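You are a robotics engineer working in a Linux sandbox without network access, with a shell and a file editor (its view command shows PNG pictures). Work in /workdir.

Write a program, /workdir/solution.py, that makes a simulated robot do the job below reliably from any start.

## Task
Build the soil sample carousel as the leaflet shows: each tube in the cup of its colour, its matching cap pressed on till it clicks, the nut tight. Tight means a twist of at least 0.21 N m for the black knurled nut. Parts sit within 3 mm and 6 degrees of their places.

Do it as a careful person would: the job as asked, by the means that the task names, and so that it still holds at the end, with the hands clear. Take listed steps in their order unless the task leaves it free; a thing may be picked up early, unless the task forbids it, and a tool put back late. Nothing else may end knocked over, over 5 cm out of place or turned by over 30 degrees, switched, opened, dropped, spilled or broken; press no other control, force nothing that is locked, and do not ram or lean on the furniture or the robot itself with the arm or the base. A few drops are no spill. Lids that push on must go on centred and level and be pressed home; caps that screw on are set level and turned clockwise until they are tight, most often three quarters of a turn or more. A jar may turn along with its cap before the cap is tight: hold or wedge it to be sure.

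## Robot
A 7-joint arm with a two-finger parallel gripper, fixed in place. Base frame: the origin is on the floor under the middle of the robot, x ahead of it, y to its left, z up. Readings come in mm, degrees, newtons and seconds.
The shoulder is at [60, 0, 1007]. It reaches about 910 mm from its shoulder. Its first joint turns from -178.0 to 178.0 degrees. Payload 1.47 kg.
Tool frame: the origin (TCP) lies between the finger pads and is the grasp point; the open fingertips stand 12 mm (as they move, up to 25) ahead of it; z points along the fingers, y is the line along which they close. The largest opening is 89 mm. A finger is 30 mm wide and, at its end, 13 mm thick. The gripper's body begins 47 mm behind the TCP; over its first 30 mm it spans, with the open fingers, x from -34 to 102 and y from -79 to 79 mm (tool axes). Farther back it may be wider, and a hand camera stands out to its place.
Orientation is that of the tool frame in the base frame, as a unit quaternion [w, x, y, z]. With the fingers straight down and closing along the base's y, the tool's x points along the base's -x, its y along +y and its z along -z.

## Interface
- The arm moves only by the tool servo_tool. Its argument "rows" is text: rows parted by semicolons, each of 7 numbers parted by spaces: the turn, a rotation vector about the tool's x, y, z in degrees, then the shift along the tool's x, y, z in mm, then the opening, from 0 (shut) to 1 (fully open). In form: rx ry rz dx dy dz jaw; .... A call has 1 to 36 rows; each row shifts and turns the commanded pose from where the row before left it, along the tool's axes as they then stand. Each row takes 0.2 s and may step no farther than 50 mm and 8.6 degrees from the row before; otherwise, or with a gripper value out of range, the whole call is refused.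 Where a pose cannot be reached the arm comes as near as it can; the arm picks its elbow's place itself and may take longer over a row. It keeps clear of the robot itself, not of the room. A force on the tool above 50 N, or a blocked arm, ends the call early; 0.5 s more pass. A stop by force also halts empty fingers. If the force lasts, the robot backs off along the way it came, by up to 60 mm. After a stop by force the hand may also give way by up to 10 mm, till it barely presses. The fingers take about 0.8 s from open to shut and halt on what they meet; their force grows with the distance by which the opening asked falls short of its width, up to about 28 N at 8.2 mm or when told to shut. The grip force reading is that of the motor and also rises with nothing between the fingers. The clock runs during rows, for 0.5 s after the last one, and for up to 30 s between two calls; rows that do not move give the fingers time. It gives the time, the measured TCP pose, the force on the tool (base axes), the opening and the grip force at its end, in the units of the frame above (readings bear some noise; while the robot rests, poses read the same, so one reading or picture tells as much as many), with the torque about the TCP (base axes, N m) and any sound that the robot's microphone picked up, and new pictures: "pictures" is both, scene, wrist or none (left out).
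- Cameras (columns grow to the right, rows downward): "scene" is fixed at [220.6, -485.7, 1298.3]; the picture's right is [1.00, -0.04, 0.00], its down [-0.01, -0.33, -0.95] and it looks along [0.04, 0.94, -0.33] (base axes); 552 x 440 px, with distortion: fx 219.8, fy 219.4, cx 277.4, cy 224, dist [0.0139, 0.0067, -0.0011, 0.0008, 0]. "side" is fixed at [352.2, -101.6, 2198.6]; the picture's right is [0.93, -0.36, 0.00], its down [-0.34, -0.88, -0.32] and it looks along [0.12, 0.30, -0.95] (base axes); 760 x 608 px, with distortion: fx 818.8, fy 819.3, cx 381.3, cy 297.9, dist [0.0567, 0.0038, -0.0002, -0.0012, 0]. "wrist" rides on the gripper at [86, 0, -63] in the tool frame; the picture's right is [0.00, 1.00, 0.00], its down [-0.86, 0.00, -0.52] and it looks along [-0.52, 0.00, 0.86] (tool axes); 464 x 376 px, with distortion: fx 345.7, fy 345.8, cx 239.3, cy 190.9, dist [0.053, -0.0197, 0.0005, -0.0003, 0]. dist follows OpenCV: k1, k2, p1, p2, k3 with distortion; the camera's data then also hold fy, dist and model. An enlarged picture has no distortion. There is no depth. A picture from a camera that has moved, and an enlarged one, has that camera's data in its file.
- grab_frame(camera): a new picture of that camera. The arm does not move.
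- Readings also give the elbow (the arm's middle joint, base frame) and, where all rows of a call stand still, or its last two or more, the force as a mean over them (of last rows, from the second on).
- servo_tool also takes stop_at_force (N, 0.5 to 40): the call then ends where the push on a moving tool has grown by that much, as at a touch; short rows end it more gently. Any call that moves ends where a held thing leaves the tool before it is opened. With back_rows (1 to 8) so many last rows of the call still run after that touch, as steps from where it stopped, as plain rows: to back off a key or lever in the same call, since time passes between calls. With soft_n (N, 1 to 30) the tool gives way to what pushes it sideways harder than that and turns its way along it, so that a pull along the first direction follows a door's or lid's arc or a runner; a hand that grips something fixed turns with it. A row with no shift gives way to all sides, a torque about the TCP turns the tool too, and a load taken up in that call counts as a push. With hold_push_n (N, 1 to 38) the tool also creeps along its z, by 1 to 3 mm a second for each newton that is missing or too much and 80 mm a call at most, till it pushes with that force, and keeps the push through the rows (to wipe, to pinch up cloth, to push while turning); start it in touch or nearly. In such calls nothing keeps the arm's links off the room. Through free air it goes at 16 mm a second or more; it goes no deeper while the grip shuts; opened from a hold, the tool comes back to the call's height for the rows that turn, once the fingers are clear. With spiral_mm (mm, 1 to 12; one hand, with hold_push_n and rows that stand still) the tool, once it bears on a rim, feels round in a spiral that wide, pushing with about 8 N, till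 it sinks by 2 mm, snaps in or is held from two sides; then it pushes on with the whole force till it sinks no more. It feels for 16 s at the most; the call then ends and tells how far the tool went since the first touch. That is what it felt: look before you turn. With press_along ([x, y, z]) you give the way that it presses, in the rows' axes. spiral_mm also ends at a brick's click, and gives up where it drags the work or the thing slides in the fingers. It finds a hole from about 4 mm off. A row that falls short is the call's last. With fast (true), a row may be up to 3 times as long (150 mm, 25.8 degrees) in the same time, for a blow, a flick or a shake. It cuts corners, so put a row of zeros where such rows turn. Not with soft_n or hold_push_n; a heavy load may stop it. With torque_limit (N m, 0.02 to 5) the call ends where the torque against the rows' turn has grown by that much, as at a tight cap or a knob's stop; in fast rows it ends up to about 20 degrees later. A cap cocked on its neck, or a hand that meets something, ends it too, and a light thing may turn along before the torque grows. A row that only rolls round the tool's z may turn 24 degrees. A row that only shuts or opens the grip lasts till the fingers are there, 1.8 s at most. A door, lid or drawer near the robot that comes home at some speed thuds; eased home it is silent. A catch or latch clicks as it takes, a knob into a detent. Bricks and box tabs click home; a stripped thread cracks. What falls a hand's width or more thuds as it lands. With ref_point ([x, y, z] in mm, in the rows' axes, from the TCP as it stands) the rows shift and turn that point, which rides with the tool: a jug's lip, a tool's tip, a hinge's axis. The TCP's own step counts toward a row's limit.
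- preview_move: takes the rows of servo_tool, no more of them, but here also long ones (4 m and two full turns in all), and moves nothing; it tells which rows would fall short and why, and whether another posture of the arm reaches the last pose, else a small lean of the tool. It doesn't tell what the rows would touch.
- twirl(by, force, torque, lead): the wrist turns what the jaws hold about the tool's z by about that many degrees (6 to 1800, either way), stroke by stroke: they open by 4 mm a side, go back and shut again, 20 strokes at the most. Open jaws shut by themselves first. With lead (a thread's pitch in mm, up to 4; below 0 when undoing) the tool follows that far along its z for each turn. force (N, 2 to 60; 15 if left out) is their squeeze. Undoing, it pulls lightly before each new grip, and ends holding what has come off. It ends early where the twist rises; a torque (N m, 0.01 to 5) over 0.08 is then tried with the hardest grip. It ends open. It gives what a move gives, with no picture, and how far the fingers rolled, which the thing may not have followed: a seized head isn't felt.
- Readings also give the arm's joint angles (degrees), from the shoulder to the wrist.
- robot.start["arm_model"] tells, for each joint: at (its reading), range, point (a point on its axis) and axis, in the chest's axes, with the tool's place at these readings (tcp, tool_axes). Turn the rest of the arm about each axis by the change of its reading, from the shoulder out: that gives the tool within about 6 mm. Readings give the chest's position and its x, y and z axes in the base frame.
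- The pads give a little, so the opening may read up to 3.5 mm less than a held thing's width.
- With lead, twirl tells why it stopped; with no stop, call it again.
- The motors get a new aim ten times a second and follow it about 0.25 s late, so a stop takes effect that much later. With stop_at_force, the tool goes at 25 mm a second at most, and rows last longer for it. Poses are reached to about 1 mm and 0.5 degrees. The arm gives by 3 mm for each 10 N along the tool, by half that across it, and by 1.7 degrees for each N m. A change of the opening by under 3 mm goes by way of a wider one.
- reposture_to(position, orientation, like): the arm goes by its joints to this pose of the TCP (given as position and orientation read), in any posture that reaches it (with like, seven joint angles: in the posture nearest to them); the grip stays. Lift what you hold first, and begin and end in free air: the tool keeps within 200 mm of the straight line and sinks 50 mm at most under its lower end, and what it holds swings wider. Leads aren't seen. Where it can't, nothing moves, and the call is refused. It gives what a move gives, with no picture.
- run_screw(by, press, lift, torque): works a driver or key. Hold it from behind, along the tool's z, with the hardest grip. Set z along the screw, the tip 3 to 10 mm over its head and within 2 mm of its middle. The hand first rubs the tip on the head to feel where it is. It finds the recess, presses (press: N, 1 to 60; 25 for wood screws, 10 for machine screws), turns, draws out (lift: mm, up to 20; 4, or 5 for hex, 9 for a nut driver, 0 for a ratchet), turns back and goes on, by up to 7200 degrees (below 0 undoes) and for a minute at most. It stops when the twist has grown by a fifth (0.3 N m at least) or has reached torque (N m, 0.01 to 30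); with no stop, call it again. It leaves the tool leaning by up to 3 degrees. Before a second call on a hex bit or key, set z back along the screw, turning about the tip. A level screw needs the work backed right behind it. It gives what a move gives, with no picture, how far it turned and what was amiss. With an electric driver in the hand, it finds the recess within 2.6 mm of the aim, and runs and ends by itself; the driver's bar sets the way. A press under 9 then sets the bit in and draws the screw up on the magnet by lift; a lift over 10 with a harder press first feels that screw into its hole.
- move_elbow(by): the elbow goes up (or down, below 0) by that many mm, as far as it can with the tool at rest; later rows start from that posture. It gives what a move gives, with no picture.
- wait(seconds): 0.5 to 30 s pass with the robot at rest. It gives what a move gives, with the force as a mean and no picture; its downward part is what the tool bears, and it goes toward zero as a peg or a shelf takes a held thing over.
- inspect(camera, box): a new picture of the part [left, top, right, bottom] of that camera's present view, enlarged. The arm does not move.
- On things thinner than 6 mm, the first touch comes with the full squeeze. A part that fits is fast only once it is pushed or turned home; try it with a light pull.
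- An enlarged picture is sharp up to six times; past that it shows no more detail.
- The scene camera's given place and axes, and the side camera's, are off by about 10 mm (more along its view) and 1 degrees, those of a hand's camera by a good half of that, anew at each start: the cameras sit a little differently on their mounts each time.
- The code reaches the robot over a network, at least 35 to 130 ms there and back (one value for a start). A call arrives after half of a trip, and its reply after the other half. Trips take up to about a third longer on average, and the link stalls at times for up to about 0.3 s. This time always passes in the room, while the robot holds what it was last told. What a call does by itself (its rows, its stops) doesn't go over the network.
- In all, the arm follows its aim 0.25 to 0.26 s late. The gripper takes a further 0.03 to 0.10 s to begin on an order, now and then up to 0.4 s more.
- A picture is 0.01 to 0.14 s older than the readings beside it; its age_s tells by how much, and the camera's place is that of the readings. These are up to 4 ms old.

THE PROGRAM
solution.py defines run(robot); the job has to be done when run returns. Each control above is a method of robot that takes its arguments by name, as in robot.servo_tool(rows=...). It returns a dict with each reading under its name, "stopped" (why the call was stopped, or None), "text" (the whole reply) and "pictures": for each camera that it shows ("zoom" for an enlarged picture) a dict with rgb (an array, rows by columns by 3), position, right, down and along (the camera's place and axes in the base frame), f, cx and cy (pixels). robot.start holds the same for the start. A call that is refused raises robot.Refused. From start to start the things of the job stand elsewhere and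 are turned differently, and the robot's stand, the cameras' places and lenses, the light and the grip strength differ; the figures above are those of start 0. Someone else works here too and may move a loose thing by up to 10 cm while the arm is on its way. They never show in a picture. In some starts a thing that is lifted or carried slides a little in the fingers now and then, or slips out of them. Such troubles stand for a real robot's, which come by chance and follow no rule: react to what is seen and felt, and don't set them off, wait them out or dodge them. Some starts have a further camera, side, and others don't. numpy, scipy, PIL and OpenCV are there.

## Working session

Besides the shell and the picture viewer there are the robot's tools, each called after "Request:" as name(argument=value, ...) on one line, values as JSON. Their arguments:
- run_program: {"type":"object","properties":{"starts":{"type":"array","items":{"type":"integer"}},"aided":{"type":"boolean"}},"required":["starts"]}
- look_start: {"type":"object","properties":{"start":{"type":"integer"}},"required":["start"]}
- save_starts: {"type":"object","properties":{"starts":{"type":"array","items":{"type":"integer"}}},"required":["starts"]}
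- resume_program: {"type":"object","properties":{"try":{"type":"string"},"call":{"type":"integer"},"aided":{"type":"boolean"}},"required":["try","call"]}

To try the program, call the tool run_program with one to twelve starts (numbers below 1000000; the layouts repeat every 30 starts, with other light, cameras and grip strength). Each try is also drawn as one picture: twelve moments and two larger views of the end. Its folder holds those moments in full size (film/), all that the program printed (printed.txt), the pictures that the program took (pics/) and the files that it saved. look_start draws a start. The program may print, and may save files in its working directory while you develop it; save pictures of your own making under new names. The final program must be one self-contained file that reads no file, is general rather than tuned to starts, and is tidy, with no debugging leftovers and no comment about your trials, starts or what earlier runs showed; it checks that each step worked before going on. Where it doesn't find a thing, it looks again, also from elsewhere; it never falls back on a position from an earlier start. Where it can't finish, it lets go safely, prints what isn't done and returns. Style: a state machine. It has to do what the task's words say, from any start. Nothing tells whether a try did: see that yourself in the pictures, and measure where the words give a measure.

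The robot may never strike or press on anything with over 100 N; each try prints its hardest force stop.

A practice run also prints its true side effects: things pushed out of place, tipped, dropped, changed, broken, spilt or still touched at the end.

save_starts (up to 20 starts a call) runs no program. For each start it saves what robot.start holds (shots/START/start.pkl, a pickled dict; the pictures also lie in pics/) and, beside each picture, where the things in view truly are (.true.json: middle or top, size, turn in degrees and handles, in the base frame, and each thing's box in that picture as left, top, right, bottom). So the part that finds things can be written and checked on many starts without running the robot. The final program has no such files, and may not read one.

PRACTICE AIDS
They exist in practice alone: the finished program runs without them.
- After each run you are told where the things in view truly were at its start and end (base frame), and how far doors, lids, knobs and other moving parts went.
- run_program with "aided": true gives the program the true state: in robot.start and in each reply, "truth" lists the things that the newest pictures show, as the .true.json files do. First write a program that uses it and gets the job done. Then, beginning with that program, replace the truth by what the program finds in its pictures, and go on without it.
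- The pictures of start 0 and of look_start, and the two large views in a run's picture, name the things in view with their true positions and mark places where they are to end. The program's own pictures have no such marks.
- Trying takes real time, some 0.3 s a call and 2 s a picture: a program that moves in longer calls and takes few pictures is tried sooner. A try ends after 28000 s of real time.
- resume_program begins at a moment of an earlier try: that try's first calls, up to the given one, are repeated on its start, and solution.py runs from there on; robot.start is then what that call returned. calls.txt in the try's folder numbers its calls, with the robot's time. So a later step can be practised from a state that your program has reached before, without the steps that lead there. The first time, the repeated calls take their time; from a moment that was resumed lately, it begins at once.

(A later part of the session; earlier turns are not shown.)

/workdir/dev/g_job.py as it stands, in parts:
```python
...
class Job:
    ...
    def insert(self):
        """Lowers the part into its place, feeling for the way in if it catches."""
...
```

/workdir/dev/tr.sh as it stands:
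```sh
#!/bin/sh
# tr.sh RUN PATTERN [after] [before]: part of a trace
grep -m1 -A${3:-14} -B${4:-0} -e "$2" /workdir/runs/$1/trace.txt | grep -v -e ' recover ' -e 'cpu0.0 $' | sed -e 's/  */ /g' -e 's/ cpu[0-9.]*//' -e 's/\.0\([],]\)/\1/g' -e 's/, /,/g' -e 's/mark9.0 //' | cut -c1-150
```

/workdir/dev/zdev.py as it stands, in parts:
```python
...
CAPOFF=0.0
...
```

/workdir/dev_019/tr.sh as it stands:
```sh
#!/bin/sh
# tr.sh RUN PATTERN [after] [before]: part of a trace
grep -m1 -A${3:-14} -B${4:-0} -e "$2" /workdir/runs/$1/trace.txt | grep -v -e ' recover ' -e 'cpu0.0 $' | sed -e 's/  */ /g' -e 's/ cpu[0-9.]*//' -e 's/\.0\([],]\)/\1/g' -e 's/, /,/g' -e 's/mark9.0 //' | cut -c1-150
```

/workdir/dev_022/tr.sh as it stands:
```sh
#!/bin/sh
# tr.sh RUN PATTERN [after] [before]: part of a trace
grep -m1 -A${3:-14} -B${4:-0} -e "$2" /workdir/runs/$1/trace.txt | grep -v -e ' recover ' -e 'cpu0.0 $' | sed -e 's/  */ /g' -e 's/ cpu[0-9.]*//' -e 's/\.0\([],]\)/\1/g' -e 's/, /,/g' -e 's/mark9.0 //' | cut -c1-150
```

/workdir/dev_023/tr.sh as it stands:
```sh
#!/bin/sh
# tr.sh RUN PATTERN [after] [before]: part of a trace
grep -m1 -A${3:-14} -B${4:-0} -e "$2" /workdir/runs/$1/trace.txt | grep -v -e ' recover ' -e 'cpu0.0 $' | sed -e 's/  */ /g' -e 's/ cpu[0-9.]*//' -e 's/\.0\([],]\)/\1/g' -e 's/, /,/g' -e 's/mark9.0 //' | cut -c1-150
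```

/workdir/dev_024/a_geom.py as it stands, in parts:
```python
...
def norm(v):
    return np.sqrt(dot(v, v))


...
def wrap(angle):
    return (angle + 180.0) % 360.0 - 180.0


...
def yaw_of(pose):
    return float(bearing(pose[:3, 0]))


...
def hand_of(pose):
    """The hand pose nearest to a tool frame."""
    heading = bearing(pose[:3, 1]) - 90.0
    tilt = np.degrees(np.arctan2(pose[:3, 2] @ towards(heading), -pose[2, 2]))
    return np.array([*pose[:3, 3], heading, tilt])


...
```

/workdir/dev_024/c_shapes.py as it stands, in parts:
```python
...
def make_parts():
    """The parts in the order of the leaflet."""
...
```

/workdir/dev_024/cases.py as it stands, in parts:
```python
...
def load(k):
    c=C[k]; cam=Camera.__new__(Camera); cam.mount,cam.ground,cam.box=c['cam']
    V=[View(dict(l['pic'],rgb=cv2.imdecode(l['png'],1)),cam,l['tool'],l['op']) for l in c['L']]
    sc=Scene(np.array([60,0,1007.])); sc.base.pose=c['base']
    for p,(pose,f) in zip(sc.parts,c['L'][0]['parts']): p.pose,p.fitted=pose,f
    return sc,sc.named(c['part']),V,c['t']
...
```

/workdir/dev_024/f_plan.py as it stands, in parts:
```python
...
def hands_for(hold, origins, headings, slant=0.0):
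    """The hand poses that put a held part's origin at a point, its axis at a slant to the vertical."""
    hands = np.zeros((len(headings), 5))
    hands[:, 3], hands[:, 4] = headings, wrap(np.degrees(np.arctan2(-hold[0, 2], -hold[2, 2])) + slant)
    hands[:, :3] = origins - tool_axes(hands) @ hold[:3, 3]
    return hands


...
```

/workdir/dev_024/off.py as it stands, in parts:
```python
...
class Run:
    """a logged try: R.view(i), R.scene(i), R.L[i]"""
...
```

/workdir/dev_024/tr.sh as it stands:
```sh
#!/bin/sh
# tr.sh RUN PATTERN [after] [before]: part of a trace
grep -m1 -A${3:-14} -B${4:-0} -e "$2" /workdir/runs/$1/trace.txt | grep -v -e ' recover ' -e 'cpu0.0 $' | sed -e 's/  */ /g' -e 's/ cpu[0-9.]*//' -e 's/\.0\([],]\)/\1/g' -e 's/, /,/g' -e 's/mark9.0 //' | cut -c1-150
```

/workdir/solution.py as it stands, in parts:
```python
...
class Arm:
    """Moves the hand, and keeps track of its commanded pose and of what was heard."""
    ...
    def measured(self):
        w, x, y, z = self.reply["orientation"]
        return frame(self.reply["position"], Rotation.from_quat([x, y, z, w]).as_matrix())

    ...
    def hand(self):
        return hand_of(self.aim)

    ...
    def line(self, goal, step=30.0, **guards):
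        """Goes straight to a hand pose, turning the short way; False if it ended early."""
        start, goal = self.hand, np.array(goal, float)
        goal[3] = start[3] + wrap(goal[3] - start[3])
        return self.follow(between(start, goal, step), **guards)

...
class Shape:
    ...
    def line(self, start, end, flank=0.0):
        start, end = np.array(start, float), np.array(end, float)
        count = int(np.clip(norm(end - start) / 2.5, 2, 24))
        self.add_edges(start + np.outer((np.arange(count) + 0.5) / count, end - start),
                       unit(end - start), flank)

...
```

View /workdir/runs/028_start26/film.png

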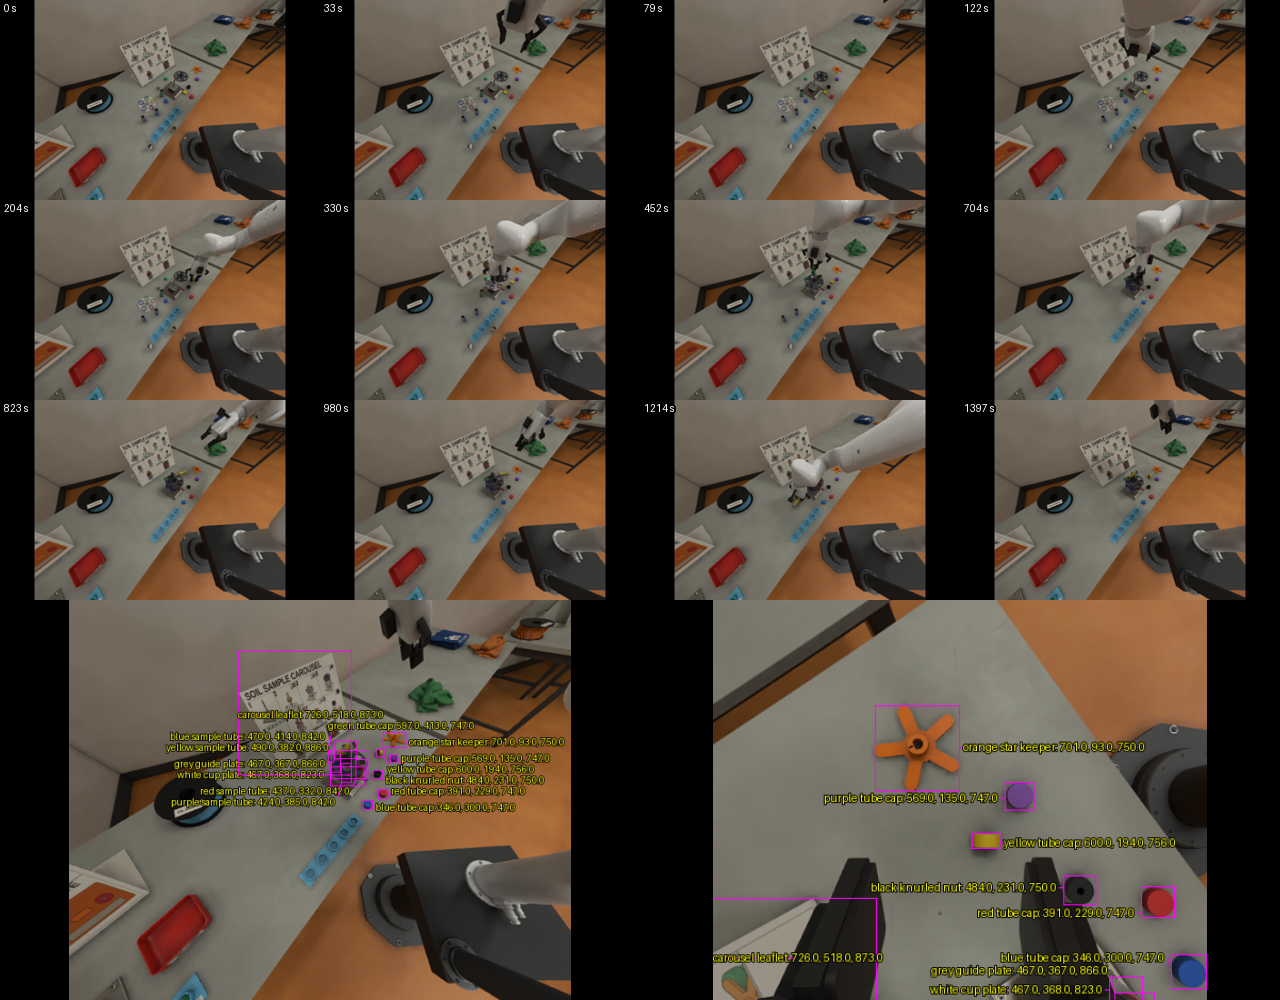

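```bash
cd /workdir; export OMP_NUM_THREADS=1 OPENBLAS_NUM_THREADS=1
cat dev/off.py | head -40; sed -n 60,437p dev/f_plan.py
```

```text
import pickle,sys,time,glob,json; sys.path.insert(0,'/workdir/dev')
from sheet import sheet
import types
_m=types.ModuleType('sol'); sys.modules['sol']=_m
_src=''.join(open(f).read() for f in sorted(glob.glob('/workdir/dev/[a-z]_*.py'))); open('/tmp/sol.py','w').write(_src)
exec(compile(_src,'/tmp/sol.py','exec'),_m.__dict__); globals().update({k:v for k,v in _m.__dict__.items() if not k.startswith('__')})
def quat(r): w,x,y,z=r['orientation']; return frame(r['position'],Rotation.from_quat([x,y,z,w]).as_matrix())
def survey(n):
    D=pickle.load(open(glob.glob('/workdir/runs/01[23]_start%d/log.pkl'%n)[0],'rb')); cam=Camera(D['start']['wrist'],quat(D['start']))
    return cam,[View(l['pic'],cam,l['tool'],l['op']) for l in D['log']]
STARTS=[0,1,2,3,6,8,9,11,12,13,15,16,18]
def short(n):
    return {'brass collar':'collar','white cup plate':'cup plate','grey guide plate':'guide plate','orange star keeper':'star','black knurled nut':'nut'}.get(n,n.replace(' sample tube',' tube').replace(' tube cap',' cap'))
def truth(n):
    T={}
    for f in glob.glob('/workdir/shots/%d/pics/*.true.json'%n):
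        j=json.load(open(f)); j=j if isinstance(j,list) else j.get('things',j)
        for t in j: T[short(t['name'])]=t
    return T
def draw(view,things,S=2,others=(),crop=None):
    im=cv2.resize(view.rgb,None,fx=S,fy=S,interpolation=cv2.INTER_CUBIC); P=[]
    for shape,pose in things:
        m=match_edges(shape,pose,view,others,1.0); pts=outline(shape.edges[m[0]],pose,view.eye)[0]; _,_,g,nz=misfit(shape,pose,view,m); ok=m[1].copy(); ok[ok]=abs(g)<.3+1.5*nz
        uv=(view.project(pts)[0]+.5)*S-.5; P.append(uv)
        for u,o in zip(uv,ok): cv2.circle(im,(int(round(u[0])),int(round(u[1]))),1,(0,255,255) if o else (255,0,255),-1)
    if crop and len(P[0]):
        c=(P[0].min(0)+P[0].max(0))/2; h=np.ptp(P[0],axis=0).max()*.5*crop+6; a=(c-h).clip(0).astype(int); b=(c+h).astype(int); im=im[a[1]:b[1],a[0]:b[0]]
    return im
def calibrated(n):
    cam,V=survey(n); sc=Scene(np.array([60,0,1007.])); cam.mount,cam.ground,sc.base.pose=pickle.load(open('/tmp/cal%d.pkl'%n,'rb')); return cam,V,sc
def centre(part,pose): return apply(pose,UP*part.shape.height/2)
class Run:
    """a logged try: R.view(i), R.scene(i), R.L[i]"""
    def __init__(s,name):
        s.dir=glob.glob('/workdir/runs/%s*'%name)[0] if not name.startswith('/') else name
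        if '_start' in name and not name.startswith('/'): s.dir='/workdir/runs/'+name
        s.D=pickle.load(open(s.dir+'/log.pkl','rb')); s.L=s.D['log']; s.cam=Camera(s.D['wrist'],quat(s.D['start'])); s.given=s.cam.mount
        s.cam.mount,s.cam.ground=s.D['end']['mount'],s.D['end']['ground']; s.V={}
    def view(s,i):
        if i not in s.V:
def seen_hold(shape, hold, view):
    """Fits a part between the fingers. The more it has slid, spun or swung, the better it must fit."""
    pose = view.tool @ hold
    axis, closing = pose[:3, 2], view.tool[:3, 1]
    axes = np.stack([np.cross(closing, axis), closing, axis], 1)

    def fit(start, doubt, slack=(1, 0.1, 1, 0, 0.5, 2), reaches=(1.5, 1, 0.7)):
        seen = judge(shape, adjust(shape, start, [view], slack, axes=axes, reaches=reaches), [view])
        merit = seen.edges * seen.count / (seen.count + 25) + 0.2 * seen.colour * (seen.dabs > 0)
        return merit - doubt - 0.4 * norm(seen.pose[:3, 2] - axis), seen

    def best(fits):
        return max(fits, key=lambda pair: pair[0])[1]

    fits, swung = [fit(pose, 0, (1, 0.1, 0.3, 0, 0.5, 2))], []
    if fits[0][1].edges < 0.85:
        fits += [fit(frame(-way * UP) @ pose, 0.05) for way in range(-6, 25, 2)]
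        fits += [fit(pose @ upright(yaw=spin), 0.05) for spin in range(-15, 16, 3) if shape.symmetry]
        swung = np.array([view.tool @ frame((x, 0, z + 18), turn([0, angle, 0])) @ frame(-18 * UP) @ hold
                          for x, z, angle in product(range(-9, 10, 3), range(-6, 25, 2), range(-30, 31, 3))])
        swung = swung[np.argsort(-merits(shape, swung, [view]))[:5]]
    return best(fits + [fit(start, 0.1, (5, 0.3, 5, 0, 8, 8), (4, 2, 1, 0.7))
                        for start in (best(fits).pose, *swung)])


def uprights(shape, slant):
    """The slants nearer to standing that one trip can give; a squat part settles the last bit itself."""
    short = 8.0 * (shape.height < 2 * shape.radius and abs(slant) > 60)
    return [LYING + short, -LYING - short] if abs(slant) > 135 else [short * np.sign(slant)]


def alike(shape, slant):
    """The slant with which a part rests as it does now."""
    return [90.0 * round(slant / 90)]


def hovers(hands, axial):
    """Where the straight way to hand poses begins: above them, or back along the fingers."""
    back = -0.85 * tool_axes(hands)[..., 2] if axial else UP
    return np.concatenate([hands[..., :3] + HOVER * back, hands[..., 3:]], -1)


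@dataclass
class Errand:
    """One trip with a part: to the carousel, or else to a spot on the table."""

    part: Thing
    pick: np.ndarray
    axial: bool
    opening: float
    hold: np.ndarray
    merit: float
    slant: float                # of the part when it is set down
    fitting: bool
    spot: np.ndarray = None
    heading: float = 0.0

    @property
    def hover(self):
        return hovers(self.pick, self.axial)

    @property
    def awkwardness(self):
        return 0.04 * abs(self.pick[4]) + 0.15 * self.opening + 0.5 * self.axial - min(self.merit, ROOMY)


class Planner:
    def __init__(self, arm, scene):
        self.arm, self.scene = arm, scene
        self.headroom = 22.0    # kept on the way across

    def clearance(self, hands, opening, points, part=None, hold=None):
        """For each hand pose, the least distance of hand, forearm and load from points and table."""
        boxes = np.vstack([HAND_BOXES, finger_boxes(opening)])
        middles, halves = boxes.mean(1), np.ptp(boxes, axis=1) / 2
        _, _, wrists, forearms = posture(hands, self.arm.shoulder)
        points = points[norm(points - hands[:, :3].mean(0)) < norm(np.ptp(hands[:, :3], axis=0)) + 520]
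        gaps = []
        for hand, axes, wrist, forearm in zip(hands, tool_axes(hands), wrists, forearms):
            lows = hand[2] + middles @ axes[2] - halves @ abs(axes[2])
            high = points[points[:, 2] > lows.min() - 45]
            local = (high - hand[:3]) @ axes
            local = local[(abs(local[:, 0]) < 160) & (abs(local[:, 1]) < 125)]
            local[:, 1] = abs(local[:, 1])
            near_hand = (abs(local[:, None] - middles) - halves).max(2).min(initial=45)
            links = wrist - np.outer((0, 80, 160), forearm)
            near_arm = norm(high[high[:, 2] > links[:, 2].min() - 105, None] - links).min(initial=105) - 60
            gaps.append(min(near_hand, near_arm, lows[:len(HAND_BOXES)].min() - self.scene.table))
            if part is not None:
                pose = frame(hand[:3], axes) @ hold
                gaps[-1] = min(gaps[-1], part.shape.distances(pose, points).min(initial=45),
                               part.shape.lowest(pose) - self.scene.table)
        return np.array(gaps)

    def fitness(self, hands, opening, points, axial=False):
        """How freely the hand comes to each pose from its hover; below zero it does not."""
        above = hovers(hands, axial)
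        way = [hands + (above - hands) * share for share in (0, 0.3, 0.65, 1)] + [raised(above, 50)] * axial
        ease = self.arm.ease(np.array(way)).min(0)
        gaps = np.where(ease > 0, 15.0, -99.0)
        for poses in way:
            some = np.flatnonzero(gaps > 0)
            if len(some):
                gaps[some] = np.minimum(gaps[some], self.clearance(poses[some], opening, points))
        return gaps * np.clip(0.8 + ease / 200, 0.8, 1) - 1.5

    def is_free(self, hand):
        """Whether a pose of the open hand is in easy reach, with room all round."""
        room = self.clearance(hand[None], FULL_OPENING, self.scene.obstacles())[0]
        return self.arm.ease(hand) > 0 and room > 25

    def level_ways(self, start, goal):
        """The corners of ways across at one height, the lowest first; some hold the hand steeper."""
        def above(hand, z, inward):
            options = np.tile(raised(hand, z - hand[2]), (8, 1))
            options[:, :2] -= np.outer(inward + 25 * np.arange(8), unit((hand[:3] - self.arm.shoulder)[:2]))
            return options[np.argmax(np.minimum(self.arm.ease(options), 0))]

        for inward, rise, limit in product((0, 90), range(0, 390, 30), (90, 20, 0)):
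            if limit == 90 or max(abs(start[4]), abs(goal[4])) > limit + 1:
                first, last = (above(hand, max(start[2], goal[2]) + rise, inward) for hand in (start, goal))
                steeper = (np.r_[hand[:4], np.clip(hand[4], -limit, limit)] for hand in (first, last))
                yield [first, *(above(hand, hand[2], 0) for hand in steeper), last]

    def low_way(self, start, goal, clearance):
        """The corners of a way on which a load stays low, off the base and well inside the table's edges."""
        lanes = LANE * np.arange(-6, 7)
        hands = np.repeat(np.vstack([start, between(start, goal, 0.6 * LANE)])[:, None], len(lanes), 1)
        hands[..., :3] += np.outer(lanes, unit(np.cross(UP, goal[:3] - start[:3])))
        hands[..., 2] = self.scene.table + 40
        count = np.arange(len(hands))[:, None]
        lack = 1.0 * (abs(lanes) <= LANE * np.minimum(count, count[::-1]))
        while lack.max() > 0:
            lack[lack > 0] = self.headroom - 3 - clearance(hands[lack > 0])
            hands[..., 2] += np.maximum(lack, 8) * (lack > 0)
        hands[[0, -1], :, 2] = np.maximum(hands[[0, -1], :, 2], [[start[2]], [goal[2]]])
        highest = hands.copy()
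        highest[..., 2] = maximum_filter(hands[..., 2], 3)
        risks = (hands[..., 2] - self.scene.table + np.maximum(130 - self.scene.room_at(hands[..., :2]), 0)
                 + 200 * self.scene.over_base(hands[..., :3])
                 - 1e3 * np.minimum(self.arm.ease(np.array([hands, highest])).min(0), 0))
        changes = abs(lanes - lanes[:, None])
        advance = 10 + norm(goal[:2] - start[:2]) / len(hands)
        lengths = np.where(changes > LANE, np.inf, np.hypot(changes, advance))
        totals, origins = np.where(lanes == 0, 0, np.inf), []
        for risk in risks[1:]:
            origins.append((totals[:, None] + lengths * risk).argmin(0))
            totals = (totals[:, None] + lengths * risk).min(0)
        chosen = [len(lanes) // 2]
        for origin in origins[::-1]:
            chosen.insert(0, origin[chosen[0]])
        way = hands[np.arange(len(hands)), chosen]
        way[:, 2] = maximum_filter(way[:, 2], 3)
        return way

    def route(self, goal, opening, part=None, hold=None):
        """A low and clear way to a hand pose, in three legs: up, across and down."""
        arm, points = self.arm, self.scene.obstacles(part)
        step, headroom = (22, self.headroom - 9) if part else (45, self.headroom)

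        def unwound(hand):
            azimuth = bearing(hand[:3] - arm.shoulder)
            return np.r_[hand[:3], azimuth + (hand[3] - azimuth) % 360, hand[4]]

        def room(hands):
            return self.clearance(hands, opening, points, part, hold)

        start, goal, options = unwound(arm.hand), unwound(np.array(goal, float)), []
        tightest, hardest = min(room(start[None])[0] - 1, -3), min(arm.ease(start) - 1, -4)
        for corners in chain([self.low_way(start, goal, room)] if part else [], self.level_ways(start, goal)):
            across = np.vstack([between(a, b, step) for a, b in zip(corners, corners[1:])])
            up, down = between(start, corners[0], 30), between(corners[-1], goal, 30)
            joints = posture(np.vstack([up, across, down]), arm.shoulder)[0]
            if (arm.ease(up).min() < hardest or arm.ease(np.vstack([across, down])).min() < -4
                    or abs(np.diff(joints, axis=0)).max() > 45):
                continue
            wide, narrow = room(across).min(), room(down).min()
            if min(wide - 5, narrow + 3, room(up).min() - tightest) >= 0:
                options.append((min(wide - headroom, narrow - 2), up, across, down))
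                if options[-1][0] >= 0:
                    break
        if not options:
            raise Trouble("there is no clear way")
        return max(options, key=lambda option: option[0])[1:]

    def picks(self, part, pose, tilt, turns):
        """The ways to grip a part at a tilt, for each turn about the closing line that is to follow."""
        if 12 < lean_of(pose) < 168:
            foot = bearing(-pose[:3, 2])
            sides = [([foot], lean_of(pose)), ([foot + 180], -lean_of(pose))]
        else:
            sides = [(HEADINGS, posture_of(pose))]
        for headings, slant in sides:
            for goal in turns(part.shape, slant):
                later = wrap(tilt - slant + goal)
                hold = best_hold(part.shape, tilt - slant, (tilt, later)) if -72 < later < 50 else None
                if hold is not None:
                    yield hands_for(hold, pose[:3, 3], headings, slant), goal

    def makeshifts(self, part, pose, hands):
        """Further ways to grip, for tight places: the hands, their play and whether they come axially."""
        options = [(hands, 0)]
        if part.kind == "tube" and 12 < lean_of(pose) < 168:
            pads, axis = hands[0, :3] + 15 * tool_axes(hands[0])[:, 2], pose[:3, 2]
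            inward = axis * np.sign(dot(axis, part.shape.middle(pose) - pads))
            options = [(np.array([[*(pads + shift * inward + turn(UP * angle) @ (hands[0, :3] - pads)),
                                   hands[0, 3] + angle, hands[0, 4]] for shift in (0, 14, 27)
                                  for angle in np.unique([skew, -skew]) / norm(axis[:2])]), 0.7 * skew)
                       for skew in (0, 15, 28)]
        return [(*option, axial) for axial in ((False, True) if abs(hands[0, 4]) > 25 else (False,))
                for option in options]

    def errands(self, part, pose, tilts, turns, points, direct=False):
        """The best errands for each tilt, as far as the pick goes; the best first."""
        found = []
        for plain, slant in chain(*(self.picks(part, pose, tilt, turns) for tilt in tilts)):
            ways = self.makeshifts(part, pose, plain) if turns is alike else [(plain, 0, False)]
            for hands, play, axial in ways:
                opening = part.shape.grip_width + GRIP_PLAY + play
                merit = self.fitness(hands, opening, points, axial)
                holds = [centred(np.linalg.inv(tool_frame(hand)) @ pose) for hand in hands]
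                if direct and part.shape.symmetry:
                    berths = np.vstack([self.berths(part, hold) for hold in holds])
                    merit[(self.arm.ease(raised(berths, part.entry)) < 3) | (self.arm.ease(berths) < 8)] = -99
                for failed in part.failed_grasps:
                    merit *= 1 - 0.4 * (norm(wrap(hands[:, 3:] - failed[3:])) < 25) * (merit > 0)
                best = merit.argmax()
                if merit[best] > 0:
                    found.append(Errand(part, hands[best], axial, opening, holds[best], merit[best],
                                        slant, direct))
        return sorted(found, key=lambda errand: errand.awkwardness)

    def direct(self, part, pose, points):
        """The grasp with which a standing part can go straight to its place: upright, if that reaches."""
        if lean_of(pose) > 12:
            return None
        for tilt in (0, -10, -20):
            hands = hands_for(best_hold(part.shape, tilt, [tilt]), self.scene.place_of(part)[:3, 3], HEADINGS)
            if (self.arm.ease(raised(hands, part.entry)) > 3).sum() > 8:
                break
        return next(iter(self.errands(part, pose, [tilt], uprights, points, direct=True)), None)

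    def handy(self, part):
        """Whether a part can wait where it is: upright, and not to be hemmed in by the carousel."""
        if part.handy_at is not part.pose:
            if lean_of(part.pose) > 5 or self.scene.above_ground(part.shape, part.pose) > 3:
                return False
            if norm(part.pose[:2, 3] - self.scene.spindle) < 250:
                points = np.vstack([self.scene.clutter, self.scene.carousel(part)])
                errand = self.direct(part, part.pose, points)
                if errand is None or errand.merit < 4:
                    return False
        part.handy_at = part.pose
        return True

    def errand(self, part, shift):
        """What to do with a part next, if anything; with shift, it is to go to another spot."""
        points = self.scene.obstacles(part)
        if not shift and self.scene.over_place(part) and not part.on_spindle:
            points = self.scene.obstacles(part, self.scene.socket(part))
        direct = None if shift else self.direct(part, part.pose, points)
        if direct and (direct.merit > 3 or self.scene.over_place(part)):
            return direct
        for turns, least in ((uprights, 3), (alike, direct.merit + 1 if direct else 0)):
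            for errand in self.errands(part, part.pose, TILTS, turns, points)[:6]:
                if errand.merit > least and self.find_spot(errand):
                    return errand
        return direct

    def room_for(self, part):
        """An errand that moves away a neighbour which keeps a part from being taken."""
        scene = self.scene
        neighbours = [other for other in scene.loose if other is not part and other.pose is not None]
        for turns in (uprights, alike):
            for errand in self.errands(part, part.pose, TILTS, turns, scene.obstacles(*scene.loose))[:3]:
                for other in neighbours:
                    hull = apply(other.pose, other.shape.hull)
                    if self.fitness(errand.pick[None], errand.opening, hull, errand.axial)[0] < 1:
                        other.shunned.append((part.pose[:2, 3], 130 + other.shape.radius))
                        shift = self.errand(other, shift=True)
                        if shift:
                            return shift
        return None

    def next_errand(self):
        """First stands up and clears away what needs it; then takes the parts in their order."""
        first, *later = self.scene.loose
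        awkward = sorted((part for part in later if part.pose is not None and not self.handy(part)),
                         key=lambda part: (part.failures, -part.shape.middle(part.pose)[2]))
        options = chain((self.errand(part, shift=True) for part in awkward), map(self.room_for, awkward))
        return next(filter(None, options), None) or self.errand(first, shift=False) or self.room_for(first)

    def setting_down(self, errand, spot, headings):
        """The hand poses that set the part of an errand down about a spot."""
        shape, slant = errand.part.shape, np.radians(errand.slant)
        axes = UP * np.cos(slant) - towards(np.array(headings, float)) * np.sin(slant)
        origins = np.r_[spot, 0] - axes * shape.height / 2
        origins[:, 2] = self.scene.table - (shape.hull @ [np.sin(slant), 0, np.cos(slant)]).min()
        return hands_for(errand.hold, origins, headings, errand.slant)

    def grounded(self, hand, part, hold):
        """A hand pose raised or lowered till the hand or its load touches the table."""
        corners = [corner for box in (*HAND_BOXES, *finger_boxes(0)[1:]) for corner in product(*box.T)]
        tip = fingertip(part.shape.grip_width)
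        points = np.vstack([corners, [[-15, 0, tip], [15, 0, tip]], apply(hold, part.shape.hull)])
        return raised(hand, self.scene.table - apply(tool_frame(hand), points)[:, 2].min())

    def find_spot(self, errand):
        """Gives an errand a free spot on the table from which the part is easy to take again."""
        part, scene = errand.part, self.scene
        extent = max(part.shape.radius, part.shape.height / 2 * (45 < abs(errand.slant) < 135))
        points = np.vstack([scene.obstacles(part), scene.carousel()])
        spots, room = scene.floor_space[:, :2], scene.floor_space[:, 2] - extent
        gap = cKDTree(points[:, :2]).query(spots)[0] - extent
        reach = norm(spots - scene.shoulder[:2])
        merit = (np.minimum(gap, 50) + 0.35 * np.minimum(room, 110) - 0.08 * norm(spots - errand.pick[:2])
                 - 0.3 * np.maximum(reach - 620, 0) - 0.3 * np.maximum(400 - reach, 0))
        merit[(gap < 8) | (room < 5) | (reach > 700) | (norm(spots - scene.spindle) < 140)] = -np.inf
        for spot, radius in part.shunned:
            merit[norm(spots - spot) < radius] = -np.inf
        options = []
        while len(options) < 10 and np.isfinite(merit.max(initial=-np.inf)):
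            spot = spots[merit.argmax()]
            merit[norm(spots - spot) < 50] = -np.inf
            hands = self.setting_down(errand, spot, HEADINGS)
            fitness = self.fitness(hands, part.shape.grip_width + GRIP_PLAY, scene.obstacles(part))
            best, further = fitness.argmax(), ROOMY
            pose = levelled(tool_frame(hands[best]) @ errand.hold)
            if posture_of(pose) == STANDING and fitness[best] > 0:
                again = self.direct(part, pose, points)
                further = again.merit - 3 if again else -99
            elif fitness[best] > 0:
                again = self.errands(part, pose, TILTS, uprights, points)
                further = max((option.merit for option in again), default=0.1)
            options.append((min(fitness[best], further), spot, hands[best, 3]))
            if options[-1][0] >= ROOMY - 1:
                break
        ease, errand.spot, errand.heading = max(options, key=lambda option: option[0], default=(0, None, 0))
        return ease > 0

    def berths(self, part, hold, place=None):
        """The hand poses that put a held part in its place on the carousel."""
        place = self.scene.place_of(part) if place is None else place
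        headings = HEADINGS
        if part.shape.symmetry:
            headings = [yaw_of(place) - yaw_of(tool_frame(hands_for(hold, 0, [0])[0]) @ hold)]
        return hands_for(hold, place[:3, 3], headings)

    def berth(self, part, hold):
        """The best of the berths: in reach, clear of the rest, and with the place in the camera's sight."""
        hands = self.berths(part, hold)
        if len(hands) == 1:
            return hands[0]
        ease = self.arm.ease(raised(hands, part.entry))
        merit = np.minimum(ease, 40) - 200 * (ease < 0) - 0.03 * abs(wrap(hands[:, 3] - self.arm.hand[3]))
        if not part.on_spindle:
            outward = bearing(self.scene.place_of(part)[:2, 3] - self.scene.spindle)
            merit -= 30 * (abs(wrap(hands[:, 3] - outward)) < 35)
            points = self.scene.obstacles(part, self.scene.socket(part))
            merit += 5 * np.minimum(12, self.clearance(hands, part.shape.grip_width + GRIP_PLAY, points))
        return hands[merit.argmax()]

    def vantages(self, camera, point, distance, count):
        """Hand poses in free air from which the camera looks at a point from different sides."""
        hands = np.array([camera.hand_facing(point, distance * farther, heading, tilt) for farther in (1, 1.3)
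                          for tilt in (0, -15, -55) for heading in HEADINGS[::2]])
        hands = hands[self.arm.ease(hands) > 8]
        if len(hands):
            hands = hands[self.clearance(hands, FULL_OPENING, self.scene.obstacles()) > 30]
        looks = tool_axes(hands) @ camera.mount[:3, 2]
        merit = -0.002 * norm(hands[:, :3] - point) - 0.001 * abs(wrap(hands[:, 3] - self.arm.hand[3]))
        merit -= 0.4 * behind(hands[:, :3] + tool_axes(hands) @ camera.mount[:3, 3], point + 20 * UP,
                              [(self.scene.base.shape, self.scene.base.pose)])
        chosen = []
        while len(chosen) < min(count, len(hands)):
            chosen.append(merit.argmax())
            merit -= np.maximum(0.6 - norm(looks - looks[chosen[-1]]), 0) * 2
        return hands[chosen]
```

```bash
cd /workdir; export OMP_NUM_THREADS=1 OPENBLAS_NUM_THREADS=1; python3 - <<'EOF'
import sys; sys.path.insert(0,'dev')
from off import *
R=Run('028_start26'); l=R.L[69]; print(l['state'],l['part'],np.round(l['tool'][:3,3],1),np.round(hand_of(l['tool']),1)); b=l['base']; print(b[:3,3],yaw_of(b))
p=[q for q in make_parts() if q.name=='yellow cap'][0]; pl=b@p.seat; print(pl[:3,3]); h=R.L[70]['hold']; print(np.round(hands_for(h,pl[:3,3],[hand_of(l['tool'])[3]]),2))
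print(np.round(R.L[70]['tool'][:3,3],1), R.L[70]['state'], {k:(v['centre'],v['yaw'],v['tilt']) for k,v in R.L[70]['truth'].items() if 'yellow' in k or 'plate' in k})
EOF
sed -n 410,424p runs/028_start26/calls.txt
```

```text
align yellow cap [487.7 327.3 949.2] [ 4.877e+02  3.273e+02  9.492e+02 -2.500e+02 -1.000e-01]
[466.75165783 367.61929694 739.6030109 ] -45.07792576284726
[487.57945765 326.60463182 871.8030109 ]
[[ 4.8756e+02  3.2663e+02  8.9983e+02 -2.5005e+02  2.0000e-01]]
[490.9 329.1 973.6] check {'cup plate': ([467.0, 368.0, 823.0], -40.0, 0), 'guide plate': ([467.0, 368.0, 866.0], -39.0, 0), 'yellow tube': ([491.0, 330.0, 842.0], 118.0, 0), 'yellow cap': ([491.0, 330.0, 879.0], -144.0, 0)}
410 612.6 s wait
411 612.6 s inspect
412 613.9 s servo_tool
413 614.6 s servo_tool
414 616.3 s servo_tool
415 633.7 s servo_tool
416 635.2 s servo_tool
417 636.0 s servo_tool
418 637.5 s servo_tool
419 638.3 s servo_tool
420 640.0 s servo_tool
421 640.7 s servo_tool
422 641.7 s servo_tool
423 643.0 s servo_tool
424 644.3 s servo_tool
```

```bash
cd /workdir; export OMP_NUM_THREADS=1 OPENBLAS_NUM_THREADS=1; cat > dev/probe.py <<'EOF'


def run(robot):
    arm = Arm(robot)
    def say(tag, look=False):
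        x = ""
        if look:
            r = robot.grab_frame(camera="wrist"); T = {t["name"]: t for t in r.get("truth") or []}
            x = [(T[n]["centre"], T[n]["tilt"]) for n in ("yellow tube cap", "yellow sample tube") if n in T], T["grey guide plate"]["yaw"], T["white cup plate"]["yaw"]
        print(tag, arm.reply["position"], arm.reply["contact_force"], arm.reply.get("mean force"), arm.heard, x); arm.heard = ""
    arm.jaw = 0.0
    home = np.array([487.56, 326.63])
    say("start", True)
    def step(dz):
        arm.line(np.r_[arm.hand[:2] + home - arm.measured[:2, 3], arm.hand[2] + dz, arm.hand[3:]])
    step(0); say("home", True)
    for i in range(12):
        step(-1.5); s = "snap" in arm.heard; say("down %d" % i, s or i % 3 == 2)
        if s or arm.reply["contact_force"][2] > 18: break
    for i in range(12):
        step(2); say("up %d" % i)
        if arm.reply["contact_force"][2] < 3: break
    step(0); say("home", True)
EOF
cd dev; cat [a-z]_*.py probe.py > ../solution.py
```

```text
(no output)
```

Request:
resume_program(try="028_start26", call=415, aided=true)

```text
start 26: the program ran to its end; ended at 625 s after 23 calls; force stops 0; side effects: sc cap1 is still touched; picture: runs/029_start26/film.png
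truly, at the start (base frame, mm): brass collar middle [494.0, 485.0, 744.0], turned -45.0 degrees; white cup plate middle [356.0, 575.0, 762.0], turned -48.0 degrees; grey guide plate middle [622.0, 269.0, 761.0], turned -45.0 degrees; orange star keeper middle [701.0, 93.0, 750.0], turned 34.0 degrees; red sample tube middle [69.0, 550.0, 777.0], turned 113.0 degrees; yellow sample tube middle [149.0, 412.0, 777.0], turned 137.0 degrees; green sample tube middle [416.0, 463.0, 777.0], turned 15.0 degrees; blue sample tube middle [267.0, 508.0, 777.0], turned -161.0 degrees; purple sample tube middle [227.0, 592.0, 777.0], turned -105.0 degrees; red tube cap middle [391.0, 229.0, 747.0], turned 42.0 degrees; yellow tube cap middle [434.0, 271.0, 747.0], turned -109.0 degrees; green tube cap middle [597.0, 413.0, 747.0], turned 89.0 degrees; blue tube cap middle [366.0, 434.0, 747.0], turned 149.0 degrees; purple tube cap middle [569.0, 135.0, 747.0], turned -168.0 degrees; black knurled nut middle [484.0, 231.0, 750.0], turned 93.0 degrees
truly, at the end (base frame, mm): brass collar middle [466.0, 368.0, 797.0], turned -53.0 degrees; white cup plate middle [467.0, 368.0, 823.0], turned -47.0 degrees; grey guide plate middle [467.0, 368.0, 866.0], turned -46.0 degrees; orange star keeper middle [701.0, 93.0, 750.0], turned 34.0 degrees; red sample tube middle [434.0, 336.0, 842.0], turned 102.0 degrees; yellow sample tube middle [486.0, 327.0, 842.0], turned 116.0 degrees; green sample tube middle [513.0, 373.0, 842.0], turned 13.0 degrees; blue sample tube middle [475.0, 412.0, 843.0], turned 99.0 degrees; purple sample tube middle [427.0, 389.0, 843.0], turned -135.0 degrees; red tube cap middle [391.0, 229.0, 747.0], turned 42.0 degrees; yellow tube cap middle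 [487.0, 326.0, 879.0], turned -143.0 degrees; green tube cap middle [597.0, 413.0, 747.0], turned 89.0 degrees; blue tube cap middle [346.0, 300.0, 747.0], turned 99.0 degrees; purple tube cap middle [569.0, 135.0, 747.0], turned -168.0 degrees; black knurled nut middle [484.0, 231.0, 750.0], turned 93.0 degrees; carousel leaflet middle [726.0, 518.0, 873.0], turned -50.0 degrees
start [488.7, 325.3, 898.1] [-0.2, -0.3, 0.5] [-0.29, -0.4, 5.38]  ([([489.0, 325.0, 879.0], 2), ([488.0, 327.0, 842.0], 2)], -45.0, -45.0)
home [488.4, 325.8, 898.3] [1.2, -0.9, 0.1] None  ([([488.0, 326.0, 879.0], 2), ([488.0, 327.0, 842.0], 2)], -45.0, -45.0)
down 0 [488.1, 326.9, 897.9] [0.9, -1.7, 2.5] None  
down 1 [488.0, 326.8, 897.9] [1.7, -0.9, 3.0] None  
down 2 [487.7, 326.9, 897.9] [1.5, -2.4, 6.7] None  ([([488.0, 327.0, 878.0], 1), ([487.0, 327.0, 842.0], 1)], -45.0, -45.0)
down 3 [488.1, 327.4, 897.8] [0.2, -3.0, 10.1] None  
down 4 [487.9, 327.5, 897.7] [0.5, -2.3, 10.3] None  
down 5 [487.6, 327.2, 897.7] [0.7, -2.4, 12.3] None  ([([488.0, 327.0, 878.0], 1), ([487.0, 328.0, 842.0], 1)], -45.0, -45.0)
down 6 [487.9, 327.1, 897.6] [0.5, -2.5, 14.4] None  
down 7 [487.7, 326.9, 897.7] [0.7, -0.9, 16.1] None  
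down 8 [488.1, 327.0, 897.6] [0.0, -0.9, 19.0] None  ([([488.0, 327.0, 878.0], 1), ([488.0, 327.0, 841.0], 1)], -44.0, -45.0)
up 0 [487.7, 326.6, 897.7] [1.1, -0.8, 17.1] None  
up 1 [487.2, 326.1, 897.4] [2.1, 0.5, 14.0] None  
up 2 [487.3, 326.5, 897.4] [1.0, -0.1, 10.8] None  
up 3 [487.2, 326.6, 897.5] [1.7, -0.7, 9.7] None  
up 4 [486.9, 326.5, 897.6] [0.3, 0.5, 8.0] None  
up 5 [486.4, 326.2, 898.0] [1.0, 0.0, 2.7] None  
home [486.9, 326.4, 898.0] [0.0, 0.5, 3.8] None  ([([487.0, 326.0, 879.0], 1), ([486.0, 327.0, 842.0], 1)], -46.0, -47.0)
```

```bash
cd /workdir; export OMP_NUM_THREADS=1 OPENBLAS_NUM_THREADS=1; cat > dev/endoff.py <<'EOF'
import sys; sys.path.insert(0,'/workdir/dev')
from off import *
P={p.name:p for p in make_parts()}; W=[]
for pre in sys.argv[1:]:
  for d in sorted(glob.glob('/workdir/runs/%s*/log.pkl'%pre)):
    D=pickle.load(open(d,'rb')); b=D['end']['base']; T={}
    if not D['end']['parts'][-1][1]: continue
    for l in D['log'][-5:]: T.update(l['truth'])
    o={n:norm(np.array(t['centre'][:2])-(b@P[n].seat)[:2,3]) for n,t in T.items() if n in P and P[n].kind in('cap','tube')}
    c=[v for n,v in o.items() if 'cap' in n]; t=[v for n,v in o.items() if 'tube' in n]; W.append(max(c+t))
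    print(d.split('/')[-2],'cap %.1f tube %.1f'%(max(c),max(t)),'plates',[round(wrap(T[n]['yaw']-yaw_of(b))) for n in('cup plate','guide plate','star') if n in T],end=' | ')
print('\n',np.round(np.sort(W),1))
EOF
python3 dev/endoff.py 021 022 023 028
```

```text
021_start120 cap 2.1 tube 2.1 plates [-1, -1, 0] | 021_start121 cap 1.8 tube 1.8 plates [-1, -1, 0] | 021_start122 cap 1.6 tube 1.6 plates [0, 0, 0] | 021_start123 cap 0.9 tube 0.9 plates [0, 0, 0] | 021_start124 cap 1.4 tube 1.4 plates [0, -1, 0] | 021_start126 cap 1.2 tube 1.2 plates [0, 0, 0] | 021_start127 cap 1.4 tube 1.4 plates [-1, 0, 0] | 021_start128 cap 0.6 tube 0.6 plates [0, 0, 0] | 021_start129 cap 1.0 tube 1.0 plates [0, 1, 0] | 021_start131 cap 0.6 tube 0.6 plates [-1, 0, 0] | 021_start133 cap 1.3 tube 1.3 plates [0, 0, 0] | 022_start130 cap 2.2 tube 2.2 plates [-2, -2, 0] | 022_start132 cap 1.1 tube 1.1 plates [0, 0, 0] | 022_start134 cap 1.1 tube 1.1 plates [0, 0, 0] | 022_start135 cap 1.7 tube 1.7 plates [-1, -1, 0] | 022_start136 cap 1.3 tube 1.3 plates [0, -1, -1] | 022_start137 cap 0.6 tube 0.6 plates [0, 0, 0] | 022_start138 cap 1.6 tube 1.6 plates [-1, -1, 0] | 022_start139 cap 2.1 tube 2.1 plates [-1, -1, 0] | 022_start152 cap 1.4 tube 1.4 plates [0, -1, 0] | 022_start155 cap 1.6 tube 1.6 plates [1, 1, 0] | 022_start156 cap 1.4 tube 1.4 plates [1, 1, 0] | 022_start158 cap 0.9 tube 0.9 plates [0, 1, 0] | 023_start150 cap 1.1 tube 1.1 plates [0, 0, 0] | 023_start151 cap 1.6 tube 1.6 plates [1, 1, 0] | 023_start153 cap 1.9 tube 1.9 plates [-1, -1, 0] | 023_start154 cap 1.4 tube 1.4 plates [0, 1, 0] | 023_start157 cap 1.5 tube 1.5 plates [-1, -1, 0] | 023_start159 cap 1.6 tube 1.6 plates [-2, -2, 0] | 023_start160 cap 0.9 tube 0.9 plates [0, 0, 0] | 023_start161 cap 1.1 tube 1.1 plates [-1, -1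, 0] | 023_start162 cap 1.2 tube 1.2 plates [0, 0, 0] | 023_start163 cap 1.4 tube 1.4 plates [0, 0, 0] | 023_start164 cap 1.3 tube 1.3 plates [0, 0, 0] | 023_start165 cap 0.9 tube 0.9 plates [0, 0, 0] | 028_start50 cap 1.3 tube 1.3 plates [-1, 0, 0] | 028_start51 cap 1.6 tube 1.6 plates [-1, -1, 0] | 028_start52 cap 1.6 tube 1.6 plates [2, 0, 0] | 028_start53 cap 2.5 tube 2.5 plates [-2, -2, 0] | 028_start54 cap 2.3 tube 2.3 plates [1, 1, 0] | 028_start55 cap 1.3 tube 1.3 plates [0, 0, 0] | 028_start56 cap 2.1 tube 2.1 plates [-2, -2, 0] | 028_start57 cap 1.0 tube 1.0 plates [1, 1, 0] | 028_start58 cap 1.4 tube 1.4 plates [1, 0, 0] | 028_start59 cap 1.6 tube 1.6 plates [-1, -1, 0] | 
 [0.6 0.6 0.6 0.9 0.9 0.9 0.9 1.  1.  1.1 1.1 1.1 1.1 1.2 1.2 1.3 1.3 1.3
 1.3 1.3 1.4 1.4 1.4 1.4 1.4 1.4 1.4 1.5 1.6 1.6 1.6 1.6 1.6 1.6 1.6 1.6
 1.7 1.8 1.9 2.1 2.1 2.1 2.2 2.3 2.5]
```

```bash
cd /workdir; sh dev/tr.sh 028_start52 'align  *purple cap' 34 2; echo ======; sh dev/tr.sh 028_start55 'align  *green cap' 44 2; echo =====; grep -h CLICKPRESS runs/028_start{50,51,53,54,56,57,59}/trace.txt | cut -c8-
```

```text
 hold ok=True e1.00 c0.98 d[-0.19,0.01,-0.02] rot[0,0.2,-0] err [0.3,-0.3,-0.6] tilt 0
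 fitted purple tube e0.90 c0.61 n136 off [0.6,0.5,0]
 692 c461 v74 align purple cap 
 INJECT offset [-3,-0.4,0]
 PRESS at left 7.4 10 ['spiral_mm'] went [-1.1,1.1,-5.8]: stopped in row 3: it sank and bears again,or is held from two sides; 
 697 c464 v75 insert purple cap left 1.6 heard 
 CLICKPRESS 14 went [1.3,2.5,-2.4] left -0.8 -> 
 CLICKPRESS 14 went [1.1,2.7,0.1] left -0.5 -> 
 CLICKPRESS 18 went [2,3.3,-2.2] left -2.7 -> 
 705 c471 v75 click purple cap left -1.1 heard !! Trouble('the purple cap has not clicked')
 SWING True [274,411,1035,340,0] by [-19,4,10,-5,-0,-2,-9] left [-15,-0,15,0,1,-0,-1]
 FIND purple cap ([356,395,883],23) truth ([355,395,883],24)
 731 c495 v75 search purple cap 
 731 c495 v79 choose purple cap pick [345,401,904,152,0] m1.3 spot [312,484] slant 0 h250
 sight e0.96 c0.98 n67 moved [0.3,-0.2,-0.1] lean 24 err [0.8,-0.1,0.2] 0
 743 c500 v79 approach purple cap 
 751 c504 v80 grasp purple cap op 31.5 f21
 hold ok=True e1.00 c0.98 d[-0.56,0.01,0.07] rot[-0,0.1,-0] err [0.1,0.4,-0.2] tilt 1
 768 c516 v80 set_down purple cap 
 768 c516 v81 choose purple cap pick [312,484,767,290,0] m12.3 
 sight e0.98 c0.98 n66 moved [-0.7,-0.2,-0] lean 0 err [0.3,-0.3,-0.2] 0
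 774 c522 v81 approach purple cap 
 782 c526 v82 grasp purple cap op 31.1 f21
 790 c529 v82 carry purple cap 
 hold ok=True e1.00 c0.92 d[-0.7,0.01,-0.08] rot[0,0.1,-0] err [0.1,-0.6,-0.6] tilt 0
 fitted purple tube e0.41 c0.49 n135 off [0.5,0.7,0]
 792 c532 v82 align purple cap 
 INJECT offset [-2.2,1,0]
 PRESS at left 7.2 10 ['spiral_mm'] went [0.8,-1.6,-1.2]: 
 812 c535 v83 insert purple cap left 6.0 heard !! Trouble('the purple cap stops 6 mm short of its place')
 hold ok=True e0.84 c0.92 d[0.38,-0,-0.01] rot[0,-0.2,-0] err [-0.3,0.2,-0.3] tilt 4
 833 c546 v83 set_down purple cap 
 833 c546 v84 choose purple cap pick [312,484,767,290,0] m12.3 
 sight e0.99 c0.98 n67 moved [-1.1,0,-0] lean 0 err [-0.1,-0.1,-0.2] 0
======
 hold ok=True e1.00 c0.98 d[-0.12,0.01,0.08] rot[0,0.3,-0] err [0.6,-0.3,0.4] tilt 0
 fitted green tube e0.93 c0.79 n134 off [0.2,-0.3,-0]
 715 c448 v72 align green cap 
 INJECT offset [-0,-1.8,0]
 PRESS at left 5.9 10 ['spiral_mm'] went [2.6,0.1,-7.1]: 
 735 c451 v73 insert green cap left -1.2 heard snap
 INJECT mute
 CLICKPRESS 14 went [3.5,0.3,-9.9] left -11.1 -> 
 CLICKPRESS 14 went [2.1,1.6,0.1] left -10.9 -> 
 CLICKPRESS 18 went [0.5,1.2,-0.3] left -11.1 -> 
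 744 c458 v73 click green cap left -11.9 heard !! Trouble('the green cap has not clicked')
 FIND green cap ([547,335,879],1) truth ([547,336,879],0)
 772 c481 v73 search green cap 
 772 c481 v77 choose green cap pick [547,335,899,220,0] m4.0 
 sight e0.98 c0.96 n55 moved [-0.2,-0.3,-0.4] lean 1 err [-0.3,-0.9,-0.2] 0
 782 c486 v77 approach green cap 
 791 c490 v78 grasp green cap op 32.0 f28
 795 c493 v78 carry green cap 
 hold ok=True e0.98 c0.82 d[-0.31,-0,0.03] rot[0,0.3,0] err [-0.2,-0.1,-0.5] tilt 1
 fitted green tube e0.55 c0.12 n132 off [0.4,1.1,-0]
 798 c496 v78 align green cap 
 INJECT offset [-1.4,-2.5,0]
 800 c498 v79 insert green cap left -1.1 heard 
 CLICKPRESS 14 went [1.7,0.2,-0.3] left -1.4 -> 
 CLICKPRESS 14 went [0.2,-0.1,-0.3] left -1.7 -> 
 CLICKPRESS 18 went [0.5,0.7,-0.4] left -2.2 -> 
 809 c505 v79 click green cap left -2.0 heard !! Trouble('the green cap has not clicked')
 FIND green cap ([546,338,879],0) truth ([546,338,879],0)
 838 c530 v79 search green cap 
 838 c530 v83 choose green cap pick [546,338,899,220,0] m5.8 
 sight e0.97 c0.95 n66 moved [0.1,-0.2,-0.1] lean 0 err [0.4,-0.3,0.1] 0
 850 c536 v83 approach green cap 
 858 c539 v84 grasp green cap op 31.6 f28
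 859 c540 v84 insert green cap left -0.6 heard 
 CLICKPRESS 14 went [1.9,1.2,-0.2] left -0.8 -> 
 CLICKPRESS 14 went [0.7,1.3,-0.2] left -0.9 -> 
 CLICKPRESS 18 went [0.6,0.3,-0.8] left -1.5 -> 
 867 c546 v84 click green cap left -1.3 heard 
 fitted green cap e0.88 c0.92 n67 off [0.1,-1.7,0.2]
 873 c551 v84 check green cap off [0.1,-1.7,0.2] yaw 0.0 lean 0.4
 873 c551 v85 choose blue cap pick [560,196,767,70,0] m12.2 
 sight e1.00 c0.98 n66 moved [0.4,-0.8,-0] lean 0 err [0.3,0.2,0.2] 0
=====
CLICKPRESS 14 went [1.4, 0.5, -2.8] left -1.9 -> snap
CLICKPRESS 14 went [1.0, 2.2, -2.5] left -2.3 -> snap
CLICKPRESS 14 went [0.9, 0.0, -1.3] left -1.6 -> 
CLICKPRESS 14 went [0.7, 0.5, -0.8] left -2.1 -> 
CLICKPRESS 18 went [1.7, 0.9, -9.6] left -11.4 -> 
CLICKPRESS 14 went [0.6, 1.0, -1.5] left -2.5 -> 
CLICKPRESS 14 went [1.2, 0.4, -1.7] left -3.2 -> 
CLICKPRESS 18 went [0.9, 1.1, -9.7] left -12.6 -> 
```

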